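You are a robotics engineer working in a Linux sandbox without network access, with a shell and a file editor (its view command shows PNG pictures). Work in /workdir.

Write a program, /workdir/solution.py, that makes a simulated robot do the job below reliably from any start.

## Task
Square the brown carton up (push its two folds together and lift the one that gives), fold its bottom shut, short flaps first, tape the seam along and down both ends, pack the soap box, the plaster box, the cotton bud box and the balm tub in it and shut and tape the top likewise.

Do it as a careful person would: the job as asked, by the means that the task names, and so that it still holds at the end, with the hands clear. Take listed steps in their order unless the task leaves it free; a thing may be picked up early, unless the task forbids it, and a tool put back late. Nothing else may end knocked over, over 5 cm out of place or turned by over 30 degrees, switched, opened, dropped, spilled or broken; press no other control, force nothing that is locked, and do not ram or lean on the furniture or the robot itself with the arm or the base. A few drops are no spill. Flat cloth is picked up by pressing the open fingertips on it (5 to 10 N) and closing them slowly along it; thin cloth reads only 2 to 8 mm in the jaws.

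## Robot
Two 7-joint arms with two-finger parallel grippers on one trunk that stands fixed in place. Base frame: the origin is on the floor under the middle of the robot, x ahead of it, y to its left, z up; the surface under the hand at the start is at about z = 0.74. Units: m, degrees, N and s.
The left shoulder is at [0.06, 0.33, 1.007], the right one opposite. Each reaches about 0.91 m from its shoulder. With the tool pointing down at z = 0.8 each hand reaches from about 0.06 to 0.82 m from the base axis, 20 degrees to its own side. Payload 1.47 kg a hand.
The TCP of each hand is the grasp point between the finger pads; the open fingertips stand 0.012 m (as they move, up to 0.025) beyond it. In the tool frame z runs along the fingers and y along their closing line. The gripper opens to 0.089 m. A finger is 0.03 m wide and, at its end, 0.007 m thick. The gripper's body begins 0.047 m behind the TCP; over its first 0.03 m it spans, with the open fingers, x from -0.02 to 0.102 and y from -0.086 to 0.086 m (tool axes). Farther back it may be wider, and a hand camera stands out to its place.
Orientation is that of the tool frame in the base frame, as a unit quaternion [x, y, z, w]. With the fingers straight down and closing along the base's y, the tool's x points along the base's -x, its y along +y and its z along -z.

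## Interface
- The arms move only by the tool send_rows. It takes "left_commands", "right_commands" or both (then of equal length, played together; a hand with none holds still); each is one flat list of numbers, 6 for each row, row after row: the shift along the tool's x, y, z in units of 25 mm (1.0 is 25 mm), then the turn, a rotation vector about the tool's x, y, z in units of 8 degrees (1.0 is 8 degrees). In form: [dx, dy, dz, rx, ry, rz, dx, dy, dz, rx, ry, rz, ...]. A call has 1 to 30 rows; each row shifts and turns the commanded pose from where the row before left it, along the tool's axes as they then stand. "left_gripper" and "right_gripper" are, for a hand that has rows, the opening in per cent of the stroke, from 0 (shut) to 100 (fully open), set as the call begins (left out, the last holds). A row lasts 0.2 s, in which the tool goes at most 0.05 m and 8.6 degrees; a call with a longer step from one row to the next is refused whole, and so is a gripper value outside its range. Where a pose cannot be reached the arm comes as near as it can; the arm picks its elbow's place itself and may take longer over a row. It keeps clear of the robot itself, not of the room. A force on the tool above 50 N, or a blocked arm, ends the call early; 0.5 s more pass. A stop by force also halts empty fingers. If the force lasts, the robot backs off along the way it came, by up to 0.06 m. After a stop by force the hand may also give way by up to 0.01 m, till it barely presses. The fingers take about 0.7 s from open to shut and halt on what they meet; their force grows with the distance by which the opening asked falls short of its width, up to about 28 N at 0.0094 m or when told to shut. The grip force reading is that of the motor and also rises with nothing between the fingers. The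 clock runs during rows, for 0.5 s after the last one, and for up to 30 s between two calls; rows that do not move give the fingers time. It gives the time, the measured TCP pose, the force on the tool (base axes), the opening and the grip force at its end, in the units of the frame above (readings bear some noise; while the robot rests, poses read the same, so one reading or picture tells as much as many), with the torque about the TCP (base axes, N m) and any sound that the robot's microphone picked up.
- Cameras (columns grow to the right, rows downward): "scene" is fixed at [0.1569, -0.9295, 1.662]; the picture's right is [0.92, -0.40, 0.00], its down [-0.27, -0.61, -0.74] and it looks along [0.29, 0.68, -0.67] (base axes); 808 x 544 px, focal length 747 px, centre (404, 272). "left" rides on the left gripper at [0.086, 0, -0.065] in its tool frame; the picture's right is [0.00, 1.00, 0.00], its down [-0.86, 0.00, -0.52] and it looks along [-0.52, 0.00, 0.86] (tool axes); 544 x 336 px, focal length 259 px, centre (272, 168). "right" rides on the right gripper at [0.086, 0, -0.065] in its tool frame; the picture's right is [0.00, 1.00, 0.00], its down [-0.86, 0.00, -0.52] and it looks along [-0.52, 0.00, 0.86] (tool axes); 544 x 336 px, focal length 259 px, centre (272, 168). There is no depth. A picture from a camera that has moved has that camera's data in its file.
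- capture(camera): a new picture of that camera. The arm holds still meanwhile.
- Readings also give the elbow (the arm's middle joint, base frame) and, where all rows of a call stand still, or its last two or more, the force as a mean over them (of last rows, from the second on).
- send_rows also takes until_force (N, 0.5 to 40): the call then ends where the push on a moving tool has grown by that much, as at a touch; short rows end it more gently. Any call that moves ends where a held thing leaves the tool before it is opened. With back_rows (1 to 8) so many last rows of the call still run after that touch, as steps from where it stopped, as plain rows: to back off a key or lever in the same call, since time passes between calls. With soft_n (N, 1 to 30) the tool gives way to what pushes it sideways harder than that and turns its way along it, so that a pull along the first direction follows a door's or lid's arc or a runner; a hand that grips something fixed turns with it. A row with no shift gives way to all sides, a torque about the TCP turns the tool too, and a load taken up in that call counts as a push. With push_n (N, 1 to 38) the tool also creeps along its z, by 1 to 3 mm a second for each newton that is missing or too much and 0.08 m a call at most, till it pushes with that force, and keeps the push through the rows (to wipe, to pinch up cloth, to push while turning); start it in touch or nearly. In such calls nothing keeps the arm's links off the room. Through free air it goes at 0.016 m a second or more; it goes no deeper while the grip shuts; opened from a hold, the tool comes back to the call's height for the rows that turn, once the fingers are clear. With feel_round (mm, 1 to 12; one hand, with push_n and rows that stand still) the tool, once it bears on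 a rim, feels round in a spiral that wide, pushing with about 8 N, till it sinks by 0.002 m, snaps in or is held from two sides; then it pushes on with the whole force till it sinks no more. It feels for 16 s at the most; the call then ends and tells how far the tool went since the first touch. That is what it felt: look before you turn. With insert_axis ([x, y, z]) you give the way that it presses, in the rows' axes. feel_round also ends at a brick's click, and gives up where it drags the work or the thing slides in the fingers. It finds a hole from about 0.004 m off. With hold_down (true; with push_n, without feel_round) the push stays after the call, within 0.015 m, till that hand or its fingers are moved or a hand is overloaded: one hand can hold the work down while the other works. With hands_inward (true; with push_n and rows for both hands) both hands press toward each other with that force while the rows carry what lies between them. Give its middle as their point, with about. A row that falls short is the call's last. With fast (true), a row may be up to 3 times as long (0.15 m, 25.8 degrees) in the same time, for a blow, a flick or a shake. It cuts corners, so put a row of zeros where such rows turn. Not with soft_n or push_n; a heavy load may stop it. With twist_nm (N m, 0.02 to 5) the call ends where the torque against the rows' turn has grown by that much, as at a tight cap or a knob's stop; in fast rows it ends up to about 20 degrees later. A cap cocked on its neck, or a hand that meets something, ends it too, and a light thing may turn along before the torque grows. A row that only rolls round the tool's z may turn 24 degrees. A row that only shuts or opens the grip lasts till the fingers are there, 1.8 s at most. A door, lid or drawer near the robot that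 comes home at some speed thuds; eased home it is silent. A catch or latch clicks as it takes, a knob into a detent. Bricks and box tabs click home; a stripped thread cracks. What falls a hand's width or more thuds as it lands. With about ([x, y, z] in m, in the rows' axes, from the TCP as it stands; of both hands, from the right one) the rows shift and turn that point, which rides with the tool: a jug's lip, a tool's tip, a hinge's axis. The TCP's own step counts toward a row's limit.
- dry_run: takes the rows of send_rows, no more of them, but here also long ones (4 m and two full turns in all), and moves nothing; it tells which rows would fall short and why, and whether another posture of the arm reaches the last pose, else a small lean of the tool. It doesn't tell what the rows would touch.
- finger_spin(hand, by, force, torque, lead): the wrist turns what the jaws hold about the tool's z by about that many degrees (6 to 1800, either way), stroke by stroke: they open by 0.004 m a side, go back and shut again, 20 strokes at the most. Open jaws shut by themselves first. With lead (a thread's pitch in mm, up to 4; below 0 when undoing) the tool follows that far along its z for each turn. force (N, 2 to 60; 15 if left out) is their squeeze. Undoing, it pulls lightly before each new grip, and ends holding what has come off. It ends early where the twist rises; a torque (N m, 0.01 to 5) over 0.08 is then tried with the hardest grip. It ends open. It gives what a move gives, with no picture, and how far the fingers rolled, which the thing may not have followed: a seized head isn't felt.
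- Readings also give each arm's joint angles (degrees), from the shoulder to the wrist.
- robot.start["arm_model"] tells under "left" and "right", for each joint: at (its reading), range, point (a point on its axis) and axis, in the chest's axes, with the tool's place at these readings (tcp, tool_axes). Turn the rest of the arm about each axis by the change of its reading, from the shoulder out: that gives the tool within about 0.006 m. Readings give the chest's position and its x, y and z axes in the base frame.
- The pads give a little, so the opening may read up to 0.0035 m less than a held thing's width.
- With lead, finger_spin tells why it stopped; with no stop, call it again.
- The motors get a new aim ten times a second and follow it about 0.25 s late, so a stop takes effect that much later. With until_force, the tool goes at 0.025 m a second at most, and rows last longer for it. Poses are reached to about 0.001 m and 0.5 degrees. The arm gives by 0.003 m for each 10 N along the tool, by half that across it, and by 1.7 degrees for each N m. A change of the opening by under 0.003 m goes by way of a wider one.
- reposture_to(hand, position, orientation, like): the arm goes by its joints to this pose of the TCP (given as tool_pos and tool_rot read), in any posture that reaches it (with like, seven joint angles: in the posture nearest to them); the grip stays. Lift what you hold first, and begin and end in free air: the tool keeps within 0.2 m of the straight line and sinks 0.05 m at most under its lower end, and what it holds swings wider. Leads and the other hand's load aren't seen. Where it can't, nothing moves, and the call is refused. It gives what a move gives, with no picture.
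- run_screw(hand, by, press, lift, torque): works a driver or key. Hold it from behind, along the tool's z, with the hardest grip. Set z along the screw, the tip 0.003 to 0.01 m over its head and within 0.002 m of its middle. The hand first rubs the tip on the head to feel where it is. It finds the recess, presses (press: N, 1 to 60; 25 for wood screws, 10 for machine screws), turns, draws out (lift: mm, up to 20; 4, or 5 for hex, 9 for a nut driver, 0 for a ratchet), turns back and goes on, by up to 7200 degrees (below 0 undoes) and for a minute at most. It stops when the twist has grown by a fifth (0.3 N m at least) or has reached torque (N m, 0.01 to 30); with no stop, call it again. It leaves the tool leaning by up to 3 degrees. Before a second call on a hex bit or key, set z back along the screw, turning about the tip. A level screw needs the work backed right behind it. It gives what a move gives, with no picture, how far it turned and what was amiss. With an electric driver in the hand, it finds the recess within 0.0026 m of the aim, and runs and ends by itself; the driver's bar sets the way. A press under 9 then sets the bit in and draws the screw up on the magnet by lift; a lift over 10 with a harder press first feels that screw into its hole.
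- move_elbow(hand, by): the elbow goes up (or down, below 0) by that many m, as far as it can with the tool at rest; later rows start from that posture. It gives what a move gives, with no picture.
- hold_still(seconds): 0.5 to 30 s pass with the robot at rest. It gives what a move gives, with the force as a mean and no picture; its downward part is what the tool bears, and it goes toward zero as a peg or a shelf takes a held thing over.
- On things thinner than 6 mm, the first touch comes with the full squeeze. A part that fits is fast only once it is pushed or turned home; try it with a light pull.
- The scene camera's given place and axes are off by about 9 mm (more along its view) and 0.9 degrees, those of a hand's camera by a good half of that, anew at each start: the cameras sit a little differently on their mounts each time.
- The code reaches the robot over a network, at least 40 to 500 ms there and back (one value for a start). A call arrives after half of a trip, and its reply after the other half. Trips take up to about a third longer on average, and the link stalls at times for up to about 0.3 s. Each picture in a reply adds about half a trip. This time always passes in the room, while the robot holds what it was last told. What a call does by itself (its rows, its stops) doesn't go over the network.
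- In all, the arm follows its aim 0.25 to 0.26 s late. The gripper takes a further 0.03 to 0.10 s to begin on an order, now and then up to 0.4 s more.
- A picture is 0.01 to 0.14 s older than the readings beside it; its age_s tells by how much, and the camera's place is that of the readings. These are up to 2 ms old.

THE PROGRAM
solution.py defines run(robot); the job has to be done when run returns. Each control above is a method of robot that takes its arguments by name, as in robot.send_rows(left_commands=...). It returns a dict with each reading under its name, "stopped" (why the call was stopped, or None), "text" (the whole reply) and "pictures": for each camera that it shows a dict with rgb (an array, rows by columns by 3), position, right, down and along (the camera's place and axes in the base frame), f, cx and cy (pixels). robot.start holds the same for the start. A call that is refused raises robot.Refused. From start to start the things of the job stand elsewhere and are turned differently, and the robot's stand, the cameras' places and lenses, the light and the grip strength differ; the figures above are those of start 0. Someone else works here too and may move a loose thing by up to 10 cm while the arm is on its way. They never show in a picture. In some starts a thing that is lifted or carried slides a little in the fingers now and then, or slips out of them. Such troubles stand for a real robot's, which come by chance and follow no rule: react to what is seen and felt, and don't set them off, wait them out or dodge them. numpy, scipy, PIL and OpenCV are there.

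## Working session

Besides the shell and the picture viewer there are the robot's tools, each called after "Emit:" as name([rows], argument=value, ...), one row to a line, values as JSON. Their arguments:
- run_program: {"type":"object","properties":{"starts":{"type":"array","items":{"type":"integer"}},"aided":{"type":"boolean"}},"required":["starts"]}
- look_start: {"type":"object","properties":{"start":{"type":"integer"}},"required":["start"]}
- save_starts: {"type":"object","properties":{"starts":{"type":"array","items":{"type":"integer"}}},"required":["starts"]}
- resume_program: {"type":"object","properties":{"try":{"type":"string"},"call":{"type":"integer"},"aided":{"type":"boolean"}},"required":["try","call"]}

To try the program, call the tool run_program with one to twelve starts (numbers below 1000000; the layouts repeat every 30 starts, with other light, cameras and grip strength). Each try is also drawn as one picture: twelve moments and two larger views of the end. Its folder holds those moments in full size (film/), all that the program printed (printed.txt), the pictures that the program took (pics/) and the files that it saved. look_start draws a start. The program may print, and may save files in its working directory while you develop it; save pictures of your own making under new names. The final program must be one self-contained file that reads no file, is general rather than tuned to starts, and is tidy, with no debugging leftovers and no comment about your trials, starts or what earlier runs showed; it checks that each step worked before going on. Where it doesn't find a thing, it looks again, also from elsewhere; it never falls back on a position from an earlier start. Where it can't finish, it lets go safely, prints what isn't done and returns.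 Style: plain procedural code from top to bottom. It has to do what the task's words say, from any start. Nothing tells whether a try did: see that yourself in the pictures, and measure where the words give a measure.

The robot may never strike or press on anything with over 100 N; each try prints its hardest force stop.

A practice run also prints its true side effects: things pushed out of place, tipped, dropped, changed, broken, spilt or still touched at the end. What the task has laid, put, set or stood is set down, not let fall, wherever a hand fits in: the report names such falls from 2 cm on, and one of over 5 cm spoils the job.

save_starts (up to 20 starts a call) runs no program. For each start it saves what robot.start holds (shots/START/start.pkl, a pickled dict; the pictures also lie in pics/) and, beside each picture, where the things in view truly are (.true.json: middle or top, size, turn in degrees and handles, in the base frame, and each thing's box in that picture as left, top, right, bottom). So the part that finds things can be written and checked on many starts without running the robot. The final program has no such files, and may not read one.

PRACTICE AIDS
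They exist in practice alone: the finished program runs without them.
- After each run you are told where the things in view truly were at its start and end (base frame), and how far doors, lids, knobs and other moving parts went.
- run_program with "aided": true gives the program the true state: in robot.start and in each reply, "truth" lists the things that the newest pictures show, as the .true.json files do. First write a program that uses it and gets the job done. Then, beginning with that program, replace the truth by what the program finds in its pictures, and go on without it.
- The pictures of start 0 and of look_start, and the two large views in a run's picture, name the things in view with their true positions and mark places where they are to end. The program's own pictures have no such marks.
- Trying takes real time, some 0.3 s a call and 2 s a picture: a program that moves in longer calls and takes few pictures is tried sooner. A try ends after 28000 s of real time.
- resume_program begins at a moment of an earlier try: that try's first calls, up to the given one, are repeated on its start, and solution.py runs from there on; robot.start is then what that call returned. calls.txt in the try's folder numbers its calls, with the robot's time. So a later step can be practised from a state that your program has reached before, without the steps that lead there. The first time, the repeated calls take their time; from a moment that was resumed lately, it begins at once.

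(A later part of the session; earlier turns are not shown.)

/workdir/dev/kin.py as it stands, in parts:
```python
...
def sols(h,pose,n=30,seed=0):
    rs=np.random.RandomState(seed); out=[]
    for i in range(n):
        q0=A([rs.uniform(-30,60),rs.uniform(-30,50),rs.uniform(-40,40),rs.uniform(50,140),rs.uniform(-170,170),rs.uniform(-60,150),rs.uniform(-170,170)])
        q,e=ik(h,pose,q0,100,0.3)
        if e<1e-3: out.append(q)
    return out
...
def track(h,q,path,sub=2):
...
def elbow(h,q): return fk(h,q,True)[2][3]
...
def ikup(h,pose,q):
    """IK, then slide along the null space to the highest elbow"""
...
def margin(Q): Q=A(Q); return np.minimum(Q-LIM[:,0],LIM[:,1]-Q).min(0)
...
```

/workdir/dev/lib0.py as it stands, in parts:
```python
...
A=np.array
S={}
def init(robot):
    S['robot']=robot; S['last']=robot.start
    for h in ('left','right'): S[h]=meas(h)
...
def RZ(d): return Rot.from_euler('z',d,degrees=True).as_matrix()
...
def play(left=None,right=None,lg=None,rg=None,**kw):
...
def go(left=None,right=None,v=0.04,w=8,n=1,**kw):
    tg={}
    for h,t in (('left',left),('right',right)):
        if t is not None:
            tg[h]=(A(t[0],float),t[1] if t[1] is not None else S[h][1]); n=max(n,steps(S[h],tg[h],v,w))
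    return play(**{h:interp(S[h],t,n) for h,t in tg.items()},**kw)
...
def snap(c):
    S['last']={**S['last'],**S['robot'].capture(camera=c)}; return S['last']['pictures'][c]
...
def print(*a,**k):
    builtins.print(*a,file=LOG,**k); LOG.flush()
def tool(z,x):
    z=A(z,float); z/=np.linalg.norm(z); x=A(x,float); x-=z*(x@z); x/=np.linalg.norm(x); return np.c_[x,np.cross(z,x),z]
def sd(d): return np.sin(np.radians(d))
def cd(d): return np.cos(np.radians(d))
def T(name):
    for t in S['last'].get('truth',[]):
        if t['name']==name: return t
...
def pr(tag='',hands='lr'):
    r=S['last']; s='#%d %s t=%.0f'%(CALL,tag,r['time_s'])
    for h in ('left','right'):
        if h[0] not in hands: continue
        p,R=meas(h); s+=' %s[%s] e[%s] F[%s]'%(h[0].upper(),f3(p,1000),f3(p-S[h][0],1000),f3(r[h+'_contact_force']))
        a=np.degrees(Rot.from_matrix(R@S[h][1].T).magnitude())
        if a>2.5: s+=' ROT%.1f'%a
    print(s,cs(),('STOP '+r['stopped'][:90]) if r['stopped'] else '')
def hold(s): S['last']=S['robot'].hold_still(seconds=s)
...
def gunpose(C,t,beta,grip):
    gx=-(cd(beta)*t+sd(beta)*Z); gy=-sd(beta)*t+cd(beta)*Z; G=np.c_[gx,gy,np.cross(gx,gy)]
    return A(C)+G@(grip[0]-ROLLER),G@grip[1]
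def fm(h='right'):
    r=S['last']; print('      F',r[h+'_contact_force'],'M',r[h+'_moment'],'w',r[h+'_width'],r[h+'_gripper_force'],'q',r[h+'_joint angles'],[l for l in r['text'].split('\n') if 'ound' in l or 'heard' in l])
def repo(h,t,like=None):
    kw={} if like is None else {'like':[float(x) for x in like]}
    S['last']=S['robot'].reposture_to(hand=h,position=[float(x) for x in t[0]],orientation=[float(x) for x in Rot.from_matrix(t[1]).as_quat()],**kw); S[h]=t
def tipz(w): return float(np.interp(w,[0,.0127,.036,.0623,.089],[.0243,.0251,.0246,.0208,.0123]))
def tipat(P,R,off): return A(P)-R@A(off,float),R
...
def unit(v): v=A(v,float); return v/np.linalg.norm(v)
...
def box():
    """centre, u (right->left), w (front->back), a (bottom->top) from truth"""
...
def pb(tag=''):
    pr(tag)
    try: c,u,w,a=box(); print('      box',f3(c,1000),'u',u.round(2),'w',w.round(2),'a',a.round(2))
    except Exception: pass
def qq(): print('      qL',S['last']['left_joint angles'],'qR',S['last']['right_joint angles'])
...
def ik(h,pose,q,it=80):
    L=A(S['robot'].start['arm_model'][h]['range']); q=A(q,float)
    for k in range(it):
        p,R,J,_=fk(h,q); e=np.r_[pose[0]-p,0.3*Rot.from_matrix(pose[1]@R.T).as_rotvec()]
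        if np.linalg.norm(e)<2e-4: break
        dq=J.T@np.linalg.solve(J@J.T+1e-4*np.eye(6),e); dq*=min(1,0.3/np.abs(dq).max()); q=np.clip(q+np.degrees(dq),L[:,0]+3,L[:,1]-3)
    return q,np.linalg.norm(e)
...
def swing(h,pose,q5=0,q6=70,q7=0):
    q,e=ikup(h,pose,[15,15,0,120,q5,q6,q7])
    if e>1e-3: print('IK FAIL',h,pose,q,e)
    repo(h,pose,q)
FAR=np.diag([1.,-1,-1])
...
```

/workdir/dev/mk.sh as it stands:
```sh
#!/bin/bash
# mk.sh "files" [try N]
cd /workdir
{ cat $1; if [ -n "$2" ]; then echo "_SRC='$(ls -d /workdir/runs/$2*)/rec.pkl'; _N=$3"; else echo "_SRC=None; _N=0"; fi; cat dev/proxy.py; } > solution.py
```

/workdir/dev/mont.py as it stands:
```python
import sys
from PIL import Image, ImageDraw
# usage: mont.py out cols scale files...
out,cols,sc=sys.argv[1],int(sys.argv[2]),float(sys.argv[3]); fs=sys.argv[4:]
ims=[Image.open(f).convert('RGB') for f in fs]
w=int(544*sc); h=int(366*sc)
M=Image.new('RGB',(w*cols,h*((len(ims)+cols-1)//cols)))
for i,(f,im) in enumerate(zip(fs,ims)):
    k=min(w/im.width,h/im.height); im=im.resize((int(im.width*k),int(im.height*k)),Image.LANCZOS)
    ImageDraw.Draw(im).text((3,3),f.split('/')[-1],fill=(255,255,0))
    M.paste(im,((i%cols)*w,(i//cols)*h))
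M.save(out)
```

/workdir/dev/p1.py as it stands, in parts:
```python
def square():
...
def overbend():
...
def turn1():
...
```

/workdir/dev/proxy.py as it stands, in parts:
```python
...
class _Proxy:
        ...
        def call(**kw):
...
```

Emit:
resume_program(try="025_start5", call=37, aided=true)

```text
start 5: the program ran to its end; ended at 168 s after 27 calls; force stops 0; side effects: none; picture: runs/026_start5/film.png
truly, at the start (base frame, m): brown carton middle [0.571, -0.005, 0.742], turned -90.0 degrees; soap box middle [0.524, 0.305, 0.761], turned -90.0 degrees; brown carton inside top [0.526, -0.005, 0.818], turned -90.0 degrees; plaster box middle [0.524, 0.215, 0.759], turned -90.0 degrees; cotton bud box middle [0.646, 0.305, 0.763], turned -90.0 degrees; balm tub middle [0.646, 0.215, 0.762], turned -90.0 degrees; brown carton back bottom flap middle [0.482, -0.155, 0.751], turned to 0.0 degrees (shut 90.0, open 0.0); brown carton right bottom flap middle [0.486, -0.19, 0.744], turned to -0.0 degrees (shut 90.0, open 0.0); brown carton front bottom flap middle [0.482, -0.005, 0.742], turned to 0.0 degrees (shut 90.0, open 0.0); brown carton left bottom flap middle [0.486, 0.03, 0.748], turned to 0.0 degrees (shut 90.0, open 0.0); brown carton back wall middle [0.571, -0.155, 0.751], turned to 178.0 degrees (shut 90.0, open 0.0); brown carton right wall middle [0.571, -0.19, 0.744], turned to 2.0 degrees (shut 90.0, open 0.0); goods board middle [0.586, 0.26, 0.744], turned -90.0 degrees; brown carton left wall middle [0.571, 0.03, 0.748], turned to 2.0 degrees (shut 90.0, open 0.0); brown carton back top flap middle [0.66, -0.155, 0.751], turned to 0.0 degrees (shut 90.0, open 0.0); brown carton right top flap middle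 [0.656, -0.19, 0.744], turned to -0.0 degrees (shut 90.0, open 0.0)
truly, at the end (base frame, m): brown carton middle [0.477, -0.067, 0.866], turned -91.0 degrees; soap box middle [0.524, 0.305, 0.761], turned -90.0 degrees; brown carton right bottom flap middle [0.554, -0.144, 0.92], turned to 80.4 degrees (shut 90.0, open 0.0); brown carton left bottom flap middle [0.554, 0.005, 0.919], turned to 81.5 degrees (shut 90.0, open 0.0); brown carton left wall middle [0.556, 0.042, 0.866], turned to 88.6 degrees (shut 90.0, open 0.0); brown carton right wall middle [0.553, -0.181, 0.866], turned to 88.6 degrees (shut 90.0, open 0.0); brown carton front bottom flap middle [0.477, -0.067, 0.955], turned to 0.0 degrees (shut 90.0, open 0.0); brown carton back bottom flap middle [0.631, -0.072, 0.955], turned to 0.0 degrees (shut 90.0, open 0.0); brown carton back wall middle [0.631, -0.072, 0.866], turned to 91.4 degrees (shut 90.0, open 0.0); brown carton left top flap middle [0.556, 0.042, 0.782], turned to -0.0 degrees (shut 90.0, open 0.0); brown carton right top flap middle [0.553, -0.181, 0.782], turned to 0.0 degrees (shut 90.0, open 0.0); brown carton front top flap middle [0.478, -0.067, 0.778], turned to 0.9 degrees (shut 90.0, open 0.0); brown carton back top flap middle [0.63, -0.072, 0.778], turned to 0.7 degrees (shut 90.0, open 0.0); goods board middle [0.586, 0.26, 0.744], turned -90.0 degrees; red tape gun middle [0.642, -0.423, 0.769], turned 8.0 degrees; leaflet middle [0.927, -0.066, 0.873], turned -91.0 degrees
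truly, parts that move: brown carton back bottom flap turns from 90 (shut) to 0 (open) degrees: 0 at the start, 0 to 0 on the way, 0 at the end; brown carton right bottom flap turns from 90 (shut) to 0 (open) degrees: -0 at the start, -0 to 134.6 on the way, 80.4 at the end; brown carton front bottom flap turns from 90 (shut) to 0 (open) degrees: 0 at the start, 0 to 0 on the way, 0 at the end; brown carton left bottom flap turns from 90 (shut) to 0 (open) degrees: 0 at the start, 0 to 134.7 on the way, 81.5 at the end; brown carton back wall turns from 90 (shut) to 0 (open) degrees: 178 at the start, 45 to 178 on the way, 91.4 at the end; brown carton right wall turns from 90 (shut) to 0 (open) degrees: 2 at the start, 2 to 135 on the way, 88.6 at the end; brown carton left wall turns from 90 (shut) to 0 (open) degrees: 2 at the start, 2 to 135 on the way, 88.6 at the end; brown carton back top flap turns from 90 (shut) to 0 (open) degrees: 0 at the start, -0.2 to 0.7 on the way, 0.7 at the end
```

```bash
cd /workdir; sed -n '/^#38/,$p' runs/026_start5/log.txt; python dev/mont.py tmp/m.png 2 0.8 $(ls runs/026_start5/pics/*.png | tail -5)
```

```text
(no output)
```

View /workdir/tmp/m.png

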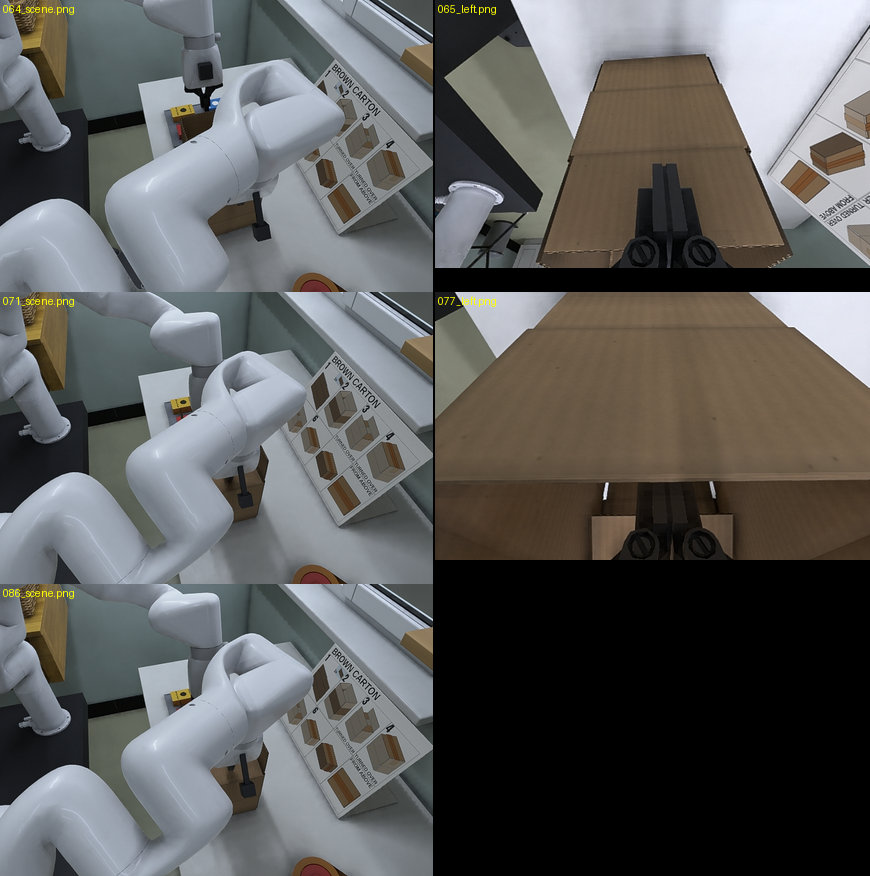

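```bash
cd /workdir; cat > dev/lg.sh <<'E'
#!/bin/bash
# lg.sh try fromcall
awk -v n=$2 '/^#[0-9]+/{k=substr($1,2)+0; if(k>=n)p=1} p' $(ls -d /workdir/runs/$1*)/log.txt
E
chmod +x dev/lg.sh; dev/lg.sh 026 38 | grep -v "  box"
```

```text
#39 set t=98 L[556,68,866] e[2,5,-1] F[-1,12,4] R[556,-208,867] e[2,-6,0] F[0,-13,3] C[0.479,-0.072,0.866] y-90 t90 W92.3 
   (stop: stopped in row 4 (left hand): the held thing left the tool; the commanded pose is now the measured one )
#41 free t=100 L[554,106,867] e[1,-0,1] F[0,-0,-1] R[553,-245,867] e[-1,0,1] F[1,-0,0] C[0.477,-0.072,0.866] y-90 t90 ft:1 W92.3 
#42 up t=102 L[552,146,1068] e[-1,0,1] F[1,1,-1] R[549,-285,1064] e[-4,0,-3] F[-1,0,0] C[0.477,-0.072,0.866] y-90 t90 G[0.642,-0.423,0.769] y8 t0 W92.3 
IK FAIL right (array([ 0.5485, -0.2223,  1.0676]), array([[-0.0303, -0.9995,  0.0081],
       [-0.9654,  0.0314,  0.2587],
       [-0.2588,  0.    , -0.9659]])) [  -5.8029    1.7803   11.7735   99.9898   14.8519   76.6052 -172.    ] 0.4895098675417398
      qL [25.7, 10.5, -5.9, 89.9, 16.0, 75.3, 104.7] qR [-9.1, 44.3, 42.6, 43.3, 165.3, -93.8, -67.5]
#47 ready t=113 L[557,86,989] e[-1,0,1] F[0,1,-0] R[549,-221,988] e[1,1,0] F[-0,-0,0] C[0.477,-0.072,0.866] y-90 t90 ft:1 W92.3 
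#49 arc 30 t=117 L[558,39,982] e[2,2,1] F[-0,5,1] R[550,-177,982] e[0,-2,1] F[-0,-4,3] C[0.478,-0.067,0.866] y-91 t90 ft:1 lb:28 rb:28 W89.1 
#50 arc 60 t=119 L[558,18,963] e[1,1,2] F[0,3,3] R[551,-154,963] e[0,-0,2] F[-1,-4,2] C[0.478,-0.067,0.866] y-91 t90 lb:58 rb:59 W89.1 
#51 arc 90 t=121 L[557,10,940] e[1,1,6] F[0,2,6] R[551,-146,938] e[0,-1,4] F[0,-2,6] C[0.478,-0.067,0.866] y-91 t90 ft:1 lb:95 rb:98 W89.0 
#53 arc 110 t=123 L[555,-7,924] e[-0,1,4] F[1,0,4] R[550,-129,924] e[-1,0,3] F[-1,0,4] C[0.478,-0.067,0.866] y-91 t90 lb:113 rb:114 W89.0 
#54 arc 50 t=126 L[556,22,969] e[0,-0,-0] F[-0,0,-0] R[550,-161,970] e[0,-1,1] F[-0,-0,1] C[0.477,-0.067,0.866] y-91 t90 ft:1 lb:59 rb:59 W88.8 
#54 rest t=126 L[556,22,969] e[0,-0,-0] F[-0,0,-0] R[550,-161,970] e[0,-1,1] F[-0,-0,1] C[0.477,-0.067,0.866] y-91 t90 ft:1 lb:59 rb:59 W88.8 
#55 arc 125 t=130 L[554,-11,913] e[-1,1,3] F[1,-1,4] R[552,-125,912] e[-0,1,1] F[0,2,3] C[0.478,-0.067,0.866] y-91 t90 bt:1 lb:123 rb:123 W88.8 
#56 arc 135 t=131 L[553,-6,905] e[-2,-1,2] F[0,-1,4] R[550,-132,903] e[-1,-0,0] F[1,3,1] C[0.477,-0.067,0.866] y-91 t90 ft:1 lb:133 rb:135 W88.8 
#58 arc 60 t=134 L[556,17,960] e[-1,-0,-1] F[-0,-0,-1] R[550,-154,961] e[-1,-0,-0] F[-0,0,0] C[0.477,-0.067,0.866] y-91 t90 ft:1 lb:72 rb:72 W88.8 
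#59 rest t=137 L[555,16,960] e[-1,-0,-1] F[0,0,1] R[550,-154,961] e[-1,0,-0] F[-0,-0,0] C[0.477,-0.067,0.866] y-91 t90 ft:1 lb:72 rb:72 W88.8 
#60 arc 135 t=141 L[556,-6,903] e[0,-1,1] F[0,-2,2] R[552,-130,903] e[1,1,0] F[1,2,2] C[0.477,-0.067,0.866] y-91 t90 ft:1 lb:134 rb:134 W88.7 
#62 arc 60 t=165 L[556,17,962] e[0,1,0] F[1,-0,0] R[551,-154,962] e[0,-0,1] F[1,-1,-0] C[0.477,-0.067,0.866] y-91 t90 bt:1 ft:1 lb:82 rb:80 W88.6 
#63 rest t=168 L[556,17,961] e[0,0,-0] F[0,-0,-0] R[551,-154,962] e[0,-1,1] F[0,0,1] C[0.477,-0.067,0.866] y-91 t90 bt:1 ft:1 lb:82 rb:80 W88.6 
```

```bash
cd /workdir
cat >> dev/p1.py <<'E'
def both(f,*a,**k): return dict(left=f(1,*a,**k),right=f(-1,*a,**k))
def arc2(f,a,b,step=6):
    Q=[both(f,t) for t in np.linspace(a,b,int(abs(a-b)/step)+2)[1:]]
    play(left=[q['left'] for q in Q],right=[q['right'] for q in Q]); pb('arc %d'%b)
E
cat > dev/e6.py <<'E'
def run(robot):
    init(robot)
    square(); overbend(); turn1()
    c,u,w,a=box(); u=unit(u*[1,1,0]); v=np.cross(u,Z)
    def fl(s,t,r=0.055,out=0.0,up=0):
        n=-s*u; lean=15
        R=tool(sd(lean)*n-cd(lean)*Z,-n)
        P=c+s*u*0.1115+Z*0.047+r*(sd(t)*n+cd(t)*Z)+(0.0015+out)*(-cd(t)*n+sd(t)*Z)+Z*up
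        return tipat(P,R,[-0.015*np.clip((105-t)/15,-1,1),0,0.0243])
    P=both(fl,0,out=0.02,up=0.08); swing('left',P['left'],20,60,90); swing('right',P['right'],20,60,90); qq()
    go(**both(fl,0,out=0.02)); snap('scene'); snap('left'); pb('ready')
    go(**both(fl,0),v=0.01)
    arc2(fl,0,90); arc2(fl,90,135); arc2(fl,135,142); hold(30); pb('held'); arc2(fl,142,60); hold(2); pb('rest')
    go(**both(fl,30,up=0.06),v=0.02); snap('left')
    c,u,w,a=box(); u=unit(u*[1,1,0]); v=np.cross(u,Z)
    def lf(s,t,r=0.058,out=0.0,up=0):
        n=-s*v; lean=25
        R=tool(-s*sd(lean)*u-cd(lean)*Z,s*u)
        P=c+s*v*0.0765+Z*0.051+r*(sd(t)*n+cd(t)*Z)+(0.0015+out)*(-cd(t)*n+sd(t)*Z)+Z*up+s*u*0.04*sd(t)**2
        return P-n*0.007-R@[0.015,0,0.0243],R
    go(**both(lf,0,out=0.02,up=0.05)); go(**both(lf,0,out=0.02),v=0.02); pb('ready'); qq(); snap('scene')
    go(**both(lf,0),v=0.01)
    arc2(lf,0,15);arc2(lf,15,30); arc2(lf,30,60); arc2(lf,60,90); snap('left'); arc2(lf,90,94); snap('scene')
E
dev/mk.sh "dev/lib0.py dev/p1.py dev/e6.py" 026 42
```

```text
(no output)
```

Emit:
resume_program(try="026_start5", call=42, aided=true)

```text
start 5: the program ran to its end; ended at 173 s after 25 calls; force stops 0; side effects: carton back bottom is still touched; carton front bottom is still touched; picture: runs/027_start5/film.png
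truly, at the start (base frame, m): brown carton middle [0.571, -0.005, 0.742], turned -90.0 degrees; soap box middle [0.524, 0.305, 0.761], turned -90.0 degrees; brown carton inside top [0.526, -0.005, 0.818], turned -90.0 degrees; plaster box middle [0.524, 0.215, 0.759], turned -90.0 degrees; cotton bud box middle [0.646, 0.305, 0.763], turned -90.0 degrees; balm tub middle [0.646, 0.215, 0.762], turned -90.0 degrees; brown carton back bottom flap middle [0.482, -0.155, 0.751], turned to 0.0 degrees (shut 90.0, open 0.0); brown carton right bottom flap middle [0.486, -0.19, 0.744], turned to -0.0 degrees (shut 90.0, open 0.0); brown carton front bottom flap middle [0.482, -0.005, 0.742], turned to 0.0 degrees (shut 90.0, open 0.0); brown carton left bottom flap middle [0.486, 0.03, 0.748], turned to 0.0 degrees (shut 90.0, open 0.0); brown carton back wall middle [0.571, -0.155, 0.751], turned to 178.0 degrees (shut 90.0, open 0.0); brown carton right wall middle [0.571, -0.19, 0.744], turned to 2.0 degrees (shut 90.0, open 0.0); goods board middle [0.586, 0.26, 0.744], turned -90.0 degrees; brown carton left wall middle [0.571, 0.03, 0.748], turned to 2.0 degrees (shut 90.0, open 0.0); brown carton back top flap middle [0.66, -0.155, 0.751], turned to 0.0 degrees (shut 90.0, open 0.0); brown carton right top flap middle [0.656, -0.19, 0.744], turned to -0.0 degrees (shut 90.0, open 0.0)
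truly, at the end (base frame, m): brown carton middle [0.488, -0.092, 0.866], turned -76.0 degrees; brown carton inside top [0.562, -0.073, 0.911], turned -76.0 degrees; brown carton front bottom flap middle [0.525, -0.083, 0.919], turned to 86.9 degrees (shut 90.0, open 0.0); brown carton back bottom flap middle [0.598, -0.057, 0.917], turned to 89.4 degrees (shut 90.0, open 0.0); brown carton left bottom flap middle [0.545, 0.002, 0.913], turned to 89.7 degrees (shut 90.0, open 0.0); brown carton right bottom flap middle [0.578, -0.142, 0.913], turned to 89.6 degrees (shut 90.0, open 0.0); brown carton back wall middle [0.635, -0.048, 0.866], turned to 87.6 degrees (shut 90.0, open 0.0); brown carton left wall middle [0.534, 0.038, 0.866], turned to 92.4 degrees (shut 90.0, open 0.0); brown carton right wall middle [0.589, -0.179, 0.866], turned to 92.4 degrees (shut 90.0, open 0.0); brown carton front top flap middle [0.488, -0.092, 0.778], turned to -0.1 degrees (shut 90.0, open 0.0); brown carton right top flap middle [0.589, -0.179, 0.781], turned to 0.0 degrees (shut 90.0, open 0.0); leaflet middle [0.927, -0.066, 0.873], turned -91.0 degrees; red tape gun middle [0.642, -0.423, 0.769], turned 8.0 degrees
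truly, parts that move: brown carton back bottom flap turns from 90 (shut) to 0 (open) degrees: 0 at the start, 0 to 89.4 on the way, 89.4 at the end; brown carton right bottom flap turns from 90 (shut) to 0 (open) degrees: -0 at the start, -0 to 140.6 on the way, 89.6 at the end; brown carton front bottom flap turns from 90 (shut) to 0 (open) degrees: 0 at the start, 0 to 86.9 on the way, 86.9 at the end; brown carton left bottom flap turns from 90 (shut) to 0 (open) degrees: 0 at the start, 0 to 143.6 on the way, 89.7 at the end; brown carton back wall turns from 90 (shut) to 0 (open) degrees: 178 at the start, 87.6 to 178 on the way, 87.6 at the end; brown carton right wall turns from 90 (shut) to 0 (open) degrees: 2 at the start, 2 to 92.4 on the way, 92.4 at the end; brown carton left wall turns from 90 (shut) to 0 (open) degrees: 2 at the start, 2 to 92.4 on the way, 92.4 at the end; brown carton back top flap turns from 90 (shut) to 0 (open) degrees: 0 at the start, -0.2 to 1.4 on the way, 1.4 at the end
```

```bash
cd /workdir; dev/lg.sh 027 43; python dev/mont.py tmp/m.png 2 0.8 $(ls runs/027_start5/pics/*.png | tail -4)
```

```text
#47 ready t=111 L[557,86,988] e[-1,0,1] F[0,0,-0] R[549,-222,988] e[1,0,-0] F[1,0,0] C[0.477,-0.072,0.866] y-90 t90 ft:1 W92.3 
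      box 553,-69,866 u [0.03 1.   0.  ] w [1.   0.01 0.  ] a [ 0.  0. -1.]
#49 arc 90 t=117 L[557,9,942] e[1,0,7] F[2,1,8] R[552,-147,939] e[1,-1,5] F[0,-1,7] C[0.478,-0.07,0.866] y-90 t90 bt:1 lb:91 rb:97 W89.6 
      box 555,-69,866 u [0.01 1.   0.  ] w [ 1.   -0.02  0.  ] a [ 0.  0. -1.]
#50 arc 135 t=119 L[555,-7,904] e[-0,-2,1] F[-1,-2,3] R[551,-130,904] e[-0,2,1] F[0,3,2] C[0.477,-0.07,0.866] y-90 t90 ft:1 lb:133 rb:132 W89.7 
      box 554,-69,866 u [0.01 1.   0.  ] w [ 1.   -0.02  0.  ] a [ 0.  0. -1.]
#51 arc 142 t=120 L[555,-1,898] e[-1,-1,0] F[1,-3,1] R[551,-136,898] e[-0,1,0] F[1,3,1] C[0.477,-0.07,0.866] y-90 t90 ft:1 lb:142 rb:140 W89.6 
      box 554,-69,866 u [0.01 1.   0.  ] w [ 1.   -0.02  0.  ] a [ 0.  0. -1.]
#52 held t=151 L[555,0,897] e[-0,1,-1] F[-0,-2,0] R[550,-136,898] e[-1,1,0] F[1,3,1] C[0.477,-0.07,0.866] y-90 t90 ft:1 lb:144 rb:141 W89.7 
      box 554,-69,866 u [0.01 1.   0.  ] w [ 1.   -0.02  0.  ] a [ 0.  0. -1.]
#53 arc 60 t=155 L[555,18,962] e[-1,1,1] F[0,-0,0] R[551,-154,962] e[0,0,1] F[0,-0,0] C[0.477,-0.07,0.866] y-90 t90 ft:1 lb:87 rb:85 W89.5 
      box 554,-69,866 u [0.01 1.   0.  ] w [ 1.   -0.01  0.  ] a [ 0.  0. -1.]
#54 rest t=157 L[555,18,962] e[-1,1,0] F[0,0,1] R[551,-153,962] e[0,1,1] F[-0,0,-1] C[0.477,-0.07,0.866] y-90 t90 ft:1 lb:87 rb:85 W89.5 
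      box 554,-69,866 u [0.01 1.   0.  ] w [ 1.   -0.01  0.  ] a [ 0.  0. -1.]
#58 ready t=163 L[656,-73,1003] e[-3,-0,-1] F[-0,-0,0] R[446,-66,1002] e[-2,-1,-1] F[0,0,1] C[0.477,-0.07,0.866] y-90 t90 ft:1 lb:87 rb:85 W89.5 
      box 554,-69,866 u [0.01 1.   0.  ] w [ 1.   -0.01  0.  ] a [ 0.  0. -1.]
      qL [24.5, 45.1, 5.7, 51.7, 18.7, 72.3, 113.9] qR [18.2, -9.6, 6.7, 126.2, 28.9, 55.5, 100.2]
#61 arc 15 t=166 L[626,-69,1003] e[2,1,1] F[6,-1,-1] R[482,-67,1001] e[-2,1,-1] F[-5,1,-1] C[0.479,-0.07,0.867] y-90 t90 bb:16 fb:16 ft:1 lb:87 rb:85 W91.5 
      box 556,-69,867 u [0.03 1.   0.  ] w [ 1.   -0.    0.01] a [ 0.01  0.   -1.  ]
#62 arc 30 t=167 L[612,-61,999] e[3,2,2] F[7,-2,1] R[496,-74,996] e[-2,2,-0] F[-6,0,1] C[0.481,-0.082,0.866] y-81 t90 bb:29 fb:27 ft:1 lb:87 rb:86 W90.9 
      box 556,-67,866 u [-0.14  0.99  0.  ] w [0.99 0.16 0.  ] a [ 0.  0. -1.]
#63 arc 60 t=169 L[589,-44,980] e[1,-2,5] F[4,-3,5] R[519,-94,980] e[-1,1,5] F[-4,3,7] C[0.487,-0.092,0.866] y-76 t90 bb:54 bt:1 fb:45 lb:89 rb:89 W92.4 
      box 560,-70,866 u [-0.23  0.97  0.  ] w [0.96 0.27 0.  ] a [ 0.  0. -1.]
#64 arc 90 t=171 L[579,-35,951] e[-1,-2,4] F[-1,-2,5] R[530,-103,953] e[2,2,6] F[-0,3,7] C[0.488,-0.092,0.866] y-76 t90 bb:85 bt:1 fb:81 lb:90 rb:90 W92.4 
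      box 562,-70,866 u [-0.22  0.98  0.  ] w [0.96 0.26 0.  ] a [ 0.  0. -1.]
#66 arc 94 t=172 L[579,-35,948] e[-1,-2,5] F[-1,-2,6] R[531,-103,949] e[3,2,6] F[1,3,7] C[0.488,-0.092,0.866] y-76 t90 bb:89 bt:1 fb:87 lb:90 rb:90 W92.4 
      box 562,-70,866 u [-0.22  0.97  0.  ] w [0.96 0.26 0.  ] a [ 0.  0. -1.]
```

View /workdir/tmp/m.png

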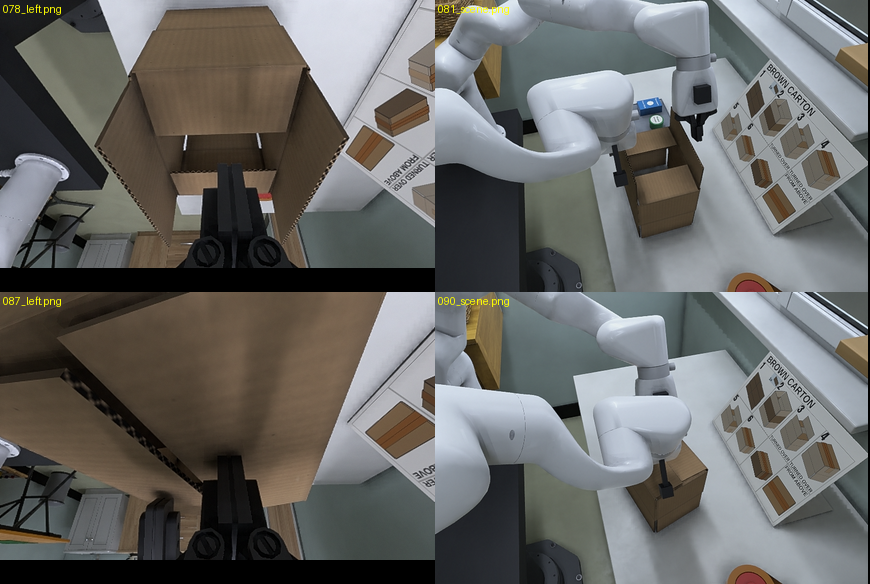

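```bash
cd /workdir
python - <<'E'
s=open('/workdir/dev/e6.py').read()
s=s.replace("def run(robot):\n    init(robot)\n    square(); overbend(); turn1()\n","def flaps():\n")
open('/workdir/dev/p1.py','a').write(s)
E
cat > dev/e7.py <<'E'
def holdpose(c,u,s,dz,lean=35,w=0.0623):
    R=tool(-sd(lean)*u-cd(lean)*Z,u); return tipat(c+u*s+Z*(0.0525+dz),R,[0.015,0,tipz(w)])
GRIP=(A([-0.062,-0.019,0.003]),FAR)
def pick():
    snap('scene'); g=T('red tape gun'); G=RZ(g['yaw']); gc=A(g['centre']); S['gun0']=(gc,G)
    p=gc+G@GRIP[0]; R=G@GRIP[1]
    swing('right',(p+[0,0,0.15],R)); go(right=(p+[0,0,0.05],R),rg=60,n=5); go(right=(p,R),v=0.01)
    go(right=(p,R),n=5,rg=0); pr('shut','r'); fm()
    go(right=(p+[0,0,0.03],R),v=0.008); go(right=(p+[0,0,0.3],R),v=0.03); pr('lift','r'); fm()
def run(robot):
    init(robot)
    square(); overbend(); turn1(); flaps()
    c,u,w,a=box(); u=unit(u*[1,1,0])
    go(left=holdpose(c,u,0.06,0.003),lg=70,n=8); go(left=holdpose(c,u,0.06,-0.005),n=3); pb('left holds')
    go(right=(S['right'][0]+[0,0,0.02],None),v=0.005); pb('right off')
    go(right=(S['right'][0]+[0,-0.15,0.12],None)); pb('right away'); snap('left')
    pick()
    c,u,w,a=box(); u=unit(u*[1,1,0]); top=c+Z*0.0525
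    gp=lambda s,h,b:gunpose(top+u*s+Z*h,u,b,GRIP)
    q,e=ik('right',gp(-0.19,0.0,92),[15,-17,5,160,-156,55,-8]); print(q,e)
    repo('right',gp(-0.19,0.0,92),q); qq(); snap('scene')
    go(right=gp(-0.135,-0.05,92),v=0.02); hold(1); pb('near'); fm(); snap('scene'); snap('right')
    for s in (-0.125,-0.12,-0.115,-0.11):
        go(right=gp(s,-0.05,92),v=0.003); pb('s%.3f'%s); fm()
        if S['last']['right_contact_force'][1]<-5: break
    snap('scene')
    for h in (-0.035,-0.02,-0.005):
        go(right=gp(s,h,92),v=0.005); pb('h%.3f'%h); fm()
    snap('scene')
E
dev/mk.sh "dev/lib0.py dev/p1.py dev/e7.py" 027 67
```

```text
(no output)
```

Emit:
resume_program(try="027_start5", call=67, aided=true)

```text
start 5: the program ran to its end; ended at 195 s after 13 calls; force stops 0; side effects: carton back bottom is still touched; carton front bottom is still touched; tape gun is still touched; picture: runs/028_start5/film.png
truly, at the start (base frame, m): brown carton middle [0.571, -0.005, 0.742], turned -90.0 degrees; soap box middle [0.524, 0.305, 0.761], turned -90.0 degrees; brown carton inside top [0.526, -0.005, 0.818], turned -90.0 degrees; plaster box middle [0.524, 0.215, 0.759], turned -90.0 degrees; cotton bud box middle [0.646, 0.305, 0.763], turned -90.0 degrees; balm tub middle [0.646, 0.215, 0.762], turned -90.0 degrees; brown carton back bottom flap middle [0.482, -0.155, 0.751], turned to 0.0 degrees (shut 90.0, open 0.0); brown carton right bottom flap middle [0.486, -0.19, 0.744], turned to -0.0 degrees (shut 90.0, open 0.0); brown carton front bottom flap middle [0.482, -0.005, 0.742], turned to 0.0 degrees (shut 90.0, open 0.0); brown carton left bottom flap middle [0.486, 0.03, 0.748], turned to 0.0 degrees (shut 90.0, open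 0.0); brown carton back wall middle [0.571, -0.155, 0.751], turned to 178.0 degrees (shut 90.0, open 0.0); brown carton right wall middle [0.571, -0.19, 0.744], turned to 2.0 degrees (shut 90.0, open 0.0); goods board middle [0.586, 0.26, 0.744], turned -90.0 degrees; brown carton left wall middle [0.571, 0.03, 0.748], turned to 2.0 degrees (shut 90.0, open 0.0); brown carton back top flap middle [0.66, -0.155, 0.751], turned to 0.0 degrees (shut 90.0, open 0.0); brown carton right top flap middle [0.656, -0.19, 0.744], turned to -0.0 degrees (shut 90.0, open 0.0)
truly, at the end (base frame, m): brown carton middle [0.482, -0.095, 0.866], turned -71.0 degrees; soap box middle [0.524, 0.305, 0.761], turned -90.0 degrees; brown carton inside top [0.555, -0.07, 0.911], turned -71.0 degrees; plaster box middle [0.524, 0.215, 0.759], turned -90.0 degrees; cotton bud box middle [0.646, 0.305, 0.763], turned -90.0 degrees; balm tub middle [0.646, 0.215, 0.762], turned -90.0 degrees; brown carton left bottom flap middle [0.532, 0.003, 0.913], turned to 89.6 degrees (shut 90.0, open 0.0); brown carton back bottom flap middle [0.59, -0.051, 0.921], turned to 84.1 degrees (shut 90.0, open 0.0); brown carton front bottom flap middle [0.518, -0.082, 0.919], turned to 87.7 degrees (shut 90.0, open 0.0); red tape gun middle [0.642, -0.428, 1.07], turned 8.0 degrees; brown carton left wall middle [0.518, 0.039, 0.866], turned to 92.4 degrees (shut 90.0, open 0.0); brown carton right bottom flap middle [0.576, -0.137, 0.913], turned to 89.6 degrees (shut 90.0, open 0.0); brown carton right wall middle [0.59, -0.173, 0.866], turned to 92.4 degrees (shut 90.0, open 0.0); brown carton back top flap middle [0.626, -0.039, 0.778], turned to -0.5 degrees (shut 90.0, open 0.0); brown carton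 front top flap middle [0.483, -0.094, 0.778], turned to 0.4 degrees (shut 90.0, open 0.0); brown carton right top flap middle [0.59, -0.173, 0.782], turned to 0.0 degrees (shut 90.0, open 0.0)
truly, parts that move: brown carton back bottom flap turns from 90 (shut) to 0 (open) degrees: 0 at the start, 0 to 89.4 on the way, 84.1 at the end; brown carton right bottom flap turns from 90 (shut) to 0 (open) degrees: -0 at the start, -0 to 140.6 on the way, 89.6 at the end; brown carton front bottom flap turns from 90 (shut) to 0 (open) degrees: 0 at the start, 0 to 89.8 on the way, 87.7 at the end; brown carton left bottom flap turns from 90 (shut) to 0 (open) degrees: 0 at the start, 0 to 143.6 on the way, 89.6 at the end; brown carton back wall turns from 90 (shut) to 0 (open) degrees: 178 at the start, 87.6 to 178 on the way, 87.6 at the end; brown carton right wall turns from 90 (shut) to 0 (open) degrees: 2 at the start, 2 to 92.4 on the way, 92.4 at the end; brown carton left wall turns from 90 (shut) to 0 (open) degrees: 2 at the start, 2 to 92.4 on the way, 92.4 at the end; brown carton back top flap turns from 90 (shut) to 0 (open) degrees: 0 at the start, -0.5 to 1.4 on the way, -0.5 at the end
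Traceback (most recent call last):
  File "solution.py", line 311, in run
    try: _run(_Proxy(robot,_SRC,_N))
         ~~~~^^^^^^^^^^^^^^^^^^^^^^^
  File "solution.py", line 269, in run
    repo('right',gp(-0.19,0.0,92),q); qq(); snap('scene')
    ~~~~^^^^^^^^^^^^^^^^^^^^^^^^^^^^
  File "solution.py", line 106, in repo
    S['last']=S['robot'].reposture_to(hand=h,position=[float(x) for x in t[0]],orientation=[float(x) for x in Rot.from_matrix(t[1]).as_quat()],**kw); S[h]=t
              ~~~~~~~~~~~~~~~~~~~~~~~^^^^^^^^^^^^^^^^^^^^^^^^^^^^^^^^^^^^^^^^^^^^^^^^^^^^^^^^^^^^^^^^^^^^^^^^^^^^^^^^^^^^^^^^^^^^^^^^^^^^^^^^^^^^^^^
  File "solution.py", line 306, in call
    if isinstance(rep,tuple): raise s.Refused(rep[1])
                              ^^^^^^^^^^^^^^^^^^^^^^^
Refused: it found no way there; nothing moved
```

```bash
cd /workdir; dev/lg.sh 028 68; python dev/mont.py tmp/m.png 2 0.9 $(ls runs/028_start5/pics/*.png | tail -6)
```

```text
#69 left holds t=177 L[549,-12,945] e[0,-1,6] F[0,-1,7] R[530,-104,947] e[2,2,4] F[-1,2,5] C[0.483,-0.094,0.866] y-71 t90 G[0.642,-0.423,0.769] y8 t0 bb:86 fb:90 lb:90 rb:90 W92.4 
      box 555,-66,866 u [-0.3   0.95  0.  ] w [0.94 0.34 0.  ] a [ 0.  0. -1.]
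#70 right off t=179 L[549,-13,946] e[0,-1,7] F[-1,0,8] R[528,-106,962] e[-0,-1,-1] F[0,0,0] C[0.482,-0.095,0.866] y-71 t90 G[0.642,-0.423,0.769] y8 t0 bb:85 fb:88 lb:90 rb:90 W92.4 
      box 554,-66,866 u [-0.29  0.96  0.  ] w [0.94 0.33 0.  ] a [ 0.  0. -1.]
#71 right away t=180 L[549,-13,946] e[0,-1,7] F[-0,2,9] R[528,-256,1084] e[-0,-1,1] F[-1,0,0] C[0.482,-0.095,0.866] y-71 t90 G[0.642,-0.423,0.769] y8 t0 bb:85 fb:88 lb:90 rb:90 W92.4 
      box 554,-66,866 u [-0.29  0.96  0.  ] w [0.94 0.33 0.  ] a [ 0.  0. -1.]
#77 shut t=190 R[583,-451,772] e[-0,-0,-0] F[1,-0,0] G[0.642,-0.425,0.769] y8 t0 bb:84 fb:88 lb:90 rb:90 W92.4 
      F [1.0, -0.4, 0.4] M [-0.08, 0.2, -0.01] w 0.0221 27.9 q [-9.7, 28.8, -3.5, 112.7, 2.7, 38.5, -22.9] []
#79 lift t=194 R[582,-453,1072] e[-1,-3,-0] F[-0,0,-6] G[0.641,-0.427,1.068] y8 t1 bb:84 fb:88 lb:90 rb:90 W92.4 
      F [-0.4, 0.2, -5.5] M [-0.16, 0.37, -0.03] w 0.0221 28.0 q [-9.3, 12.0, -4.4, 84.8, 0.6, 83.4, -21.8] []
[  84.2873  -58.5857  -74.6042  130.86   -172.       21.7716  -60.8009] 0.0006841428821174386
```

View /workdir/tmp/m.png

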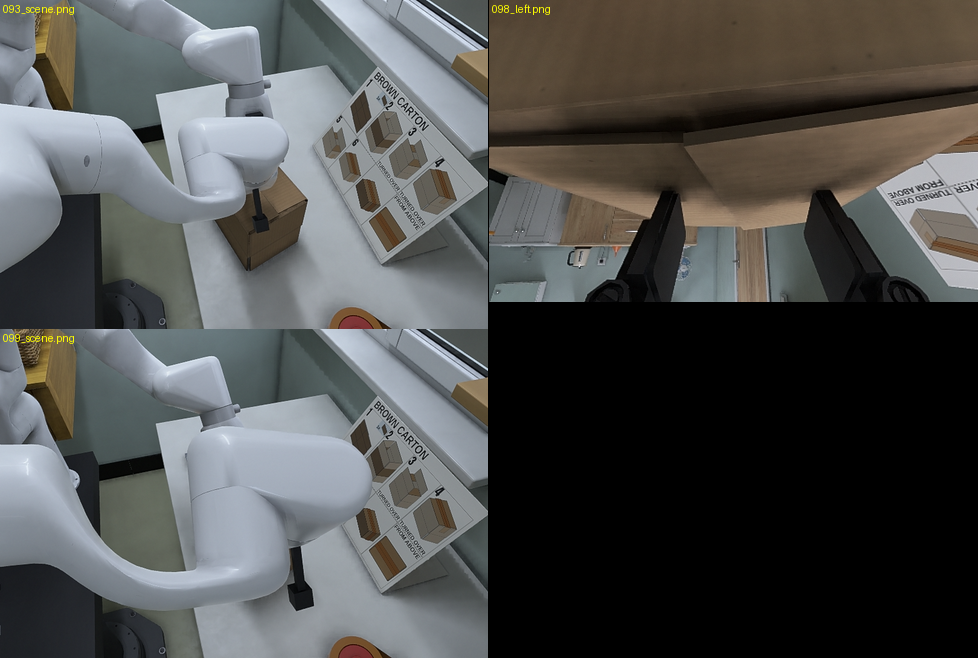

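```bash
cd /workdir; cat tmp/s3.py | head -60; cat > tmp/s4.py <<'E'
import sys; sys.path.insert(0,'/workdir/dev')
from kin import *
ROLLER=A([0.1415,-0.0505,0]); FAR=np.diag([1.,-1,-1])
def gunpose(C,t,beta,grip):
    gx=-(cd(beta)*t+sd(beta)*Z); gy=-sd(beta)*t+cd(beta)*Z; G=np.c_[gx,gy,np.cross(gx,gy)]
    return A(C)+G@(grip[0]-ROLLER),G@grip[1]
GRIP=(A([-0.062,-0.019,0.003]),FAR)
top=A([.554,-.066,.9185]); u=A([-.29,.957,0])
gp=lambda s,h,b:gunpose(top+u*s+Z*h,u,b,GRIP)
path=[gp(-.15,-.05,92),gp(-.125,-.05,92),gp(-.125,0,92),gp(-.11,.012,85),gp(0,.012,60),gp(.113,.012,40),gp(.125,0,38),gp(.125,-.05,38),gp(.125,-.05,55)]
for q in sols('right',path[0],40):
    q,e=ikup('right',path[0],q)
    Q=track('right',q,path)
    print(q.round(0),Q[5].round(0),margin(Q).round(0),elbow('right',q))
E
python tmp/s4.py | sort -u | head -30
```

```text
import sys; sys.path.insert(0,'/workdir/dev')
from kin import *
ROLLER=A([0.1415,-0.0505,0])
def gunframe(C,t,beta):
    gx=-(cd(beta)*t+sd(beta)*Z); gy=-sd(beta)*t+cd(beta)*Z; G=np.c_[gx,gy,np.cross(gx,gy)]; return C-G@ROLLER,G
def tape(c,t,top):
    e=.125; return [(c-e*t+Z*(top-.045),95),(c-e*t+Z*(top+.012),95),(c+Z*(top+.012),65),(c+e*t+Z*(top+.012),38),(c+e*t+Z*(top-.05),38),(c+e*t+Z*(top-.05),55)]
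h='right'
for ag,camx,psi in ((0,1,-90),(0,-1,-90),(20,1,-90),(20,-1,-90),(35,-1,-60),(35,1,-60),(20,1,-75),(20,-1,-75)):
  gp=A([-.062-.02*sd(ag),-.019,.003]); gR=tool([sd(ag),0,-cd(ag)],[camx,0,0])
  t=A([-cd(psi),-sd(psi),0])
  print(ag,camx,psi)
  for cx,x in ((.371,.42),(.571,.53)):
    obs=room((cx,-.005)); obs.pop('gun')
    for top in (.847,):
        fr=[gunframe(C,t,b) for C,b in tape(A([x,-.06,0]),t,top)]; path=[(o+G@gp,G@gR) for o,G in fr]
        for q in branches(h,path[0]):
          Q=track(h,q,path); m=margin(Q); cl=[clear(h,x,.022,obs) for x in Q]
          k=min(((c[n],n) for c in cl for n in c)); sm=min(smin(h,x) for x in Q)
          if m.min()>-3: print('  ',x,*[Q[i].round().astype(int) for i in (0,4)],elbow(h,Q[4]),'J%d %.0f %s %.3f s%.2f'%(m.argmin()+1,m.min(),k[1],k[0],sm))
[  20.   13.  -21.  146.  -18.  -70. -167.] [  66.   35.    6.  101.   60.  -68. -269.] [108.  73. 154.  33. 114.  24. -97.] [ 0.171 -0.309  1.282]
[  23.   13.  -24.  146.  -19.  -70. -166.] [  68.   35.    3.  101.   61.  -67. -269.] [106.  73. 151.  33. 113.  25. -96.] [ 0.171 -0.306  1.282]
[  24.   13.  -25.  146.  -19.  -70. -166.] [  69.   35.    2.  101.   61.  -66. -268.] [105.  74. 150.  33. 113.  25. -96.] [ 0.172 -0.305  1.282]
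[  27.   13.  -28.  146.  -19.  -70. -165.] [  71.   35.   -1.  101.   62.  -65. -267.] [103.  74. 147.  33. 112.  25. -95.] [ 0.172 -0.301  1.281]
[  3. -12.   2. 141. 162.  41.  16.] [  11.   18.   56.  117.  233.   67. -100.] [157.  89. 117.  39. -58. 101.  72.] [ 0.053 -0.328  1.305]
[  4. -11.   1. 141. 162.  41.  16.] [  13.   17.   55.  117.  234.   66. -100.] [155.  90. 119.  39. -59. 102.  73.] [ 0.053 -0.329  1.305]
[  6. -11.  -1. 141. 162.  41.  15.] [ 15.  17.  52. 117. 234.  65. -99.] [154.  91. 122.  39. -59. 103.  73.] [ 0.053 -0.331  1.305]
[  8. -11.  -3. 141. 162.  41.  15.] [ 18.  16.  49. 117. 235.  65. -99.] [152.  92. 125.  39. -60. 104.  74.] [ 0.054 -0.334  1.305]
[  9. -11.  -3. 141. 162.  41.  15.] [ 18.  16.  49. 117. 235.  65. -99.] [151.  92. 126.  39. -60. 104.  74.] [ 0.054 -0.334  1.305]
[  90.  -70.  -80.  139. -172.   34.  -72.] [ 123.   27.  -70.  113. -111.   36.  -83.] [ 52.  46.  95.  40.   2. 121.  90.] [ 0.113 -0.601  1.117]
[ -2. -12.   8. 141. 162.  42.  17.] [   5.   21.   64.  118.  231.   70. -102.] [161.  86. 109.  39. -56.  99.  70.] [ 0.052 -0.323  1.304]
[ -3. -12.   8. 141. 162.  42.  17.] [   5.   22.   65.  118.  231.   70. -102.] [162.  85. 108.  39. -56.  98.  70.] [ 0.052 -0.322  1.304]
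[ -5. -12.  10. 142. 162.  42.  18.] [   3.   23.   67.  118.  230.   71. -103.] [162.  84. 106.  39. -55.  98.  69.] [ 0.052 -0.32   1.304]
[ -6. -12.  11. 142. 162.  42.  18.] [   2.   24.   68.  118.  230.   72. -104.] [160.  84. 105.  39. -55.  97.  69.] [ 0.052 -0.319  1.304]
[ -9. -12.  14. 142. 162.  42.  19.] [   0.   26.   71.  118.  229.   73. -105.] [156.  82. 102.  39. -54.  96.  68.] [ 0.052 -0.316  1.304]
[ -9. -12.  14. 142. 162.  42.  19.] [   0.   26.   71.  118.  229.   74. -105.] [155.  82. 102.  39. -54.  96.  68.] [ 0.052 -0.316  1.304]
[ -9. -12.  14. 142. 162.  42.  19.] [  -3.   31.   76.  119.  226.   77. -108.] [154.  79.  97.  39. -51.  94.  66.] [ 0.052 -0.315  1.304]
[ 12. -12.  -6. 141. 163.  41.  14.] [ 22.  15.  45. 117. 235.  64. -98.] [149.  93. 130.  39. -60. 105.  75.] [ 0.054 -0.337  1.304]
[ 128.  -20. -123.  147.  -14.  -65.  171.] [ 215.  -46. -131.   97.   45.  -84.   74.] [-45.  61.  40.  33. 130.   7. -10.] [ 0.172 -0.401  1.273]
[ 13. -12.  -8. 141. 163.  41.  14.] [ 23.  14.  43. 117. 235.  63. -98.] [147.  93. 131.  39. -60. 106.  75.] [ 0.054 -0.339  1.304]
[-10. -12.  15. 142. 162.  42.  19.] [-55. -31. 106. 113. 250.  33. -82.] [114.  76.  62.  39. -78. 123.  92.] [ 0.052 -0.315  1.304]
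[-47.  18.  52. 147. -14. -66. 174.] [ 36.  46.  49.  97.  45. -84.  74.] [124.  63. 111.  33. 130.   7. -11.] [ 0.172 -0.389  1.276]
```

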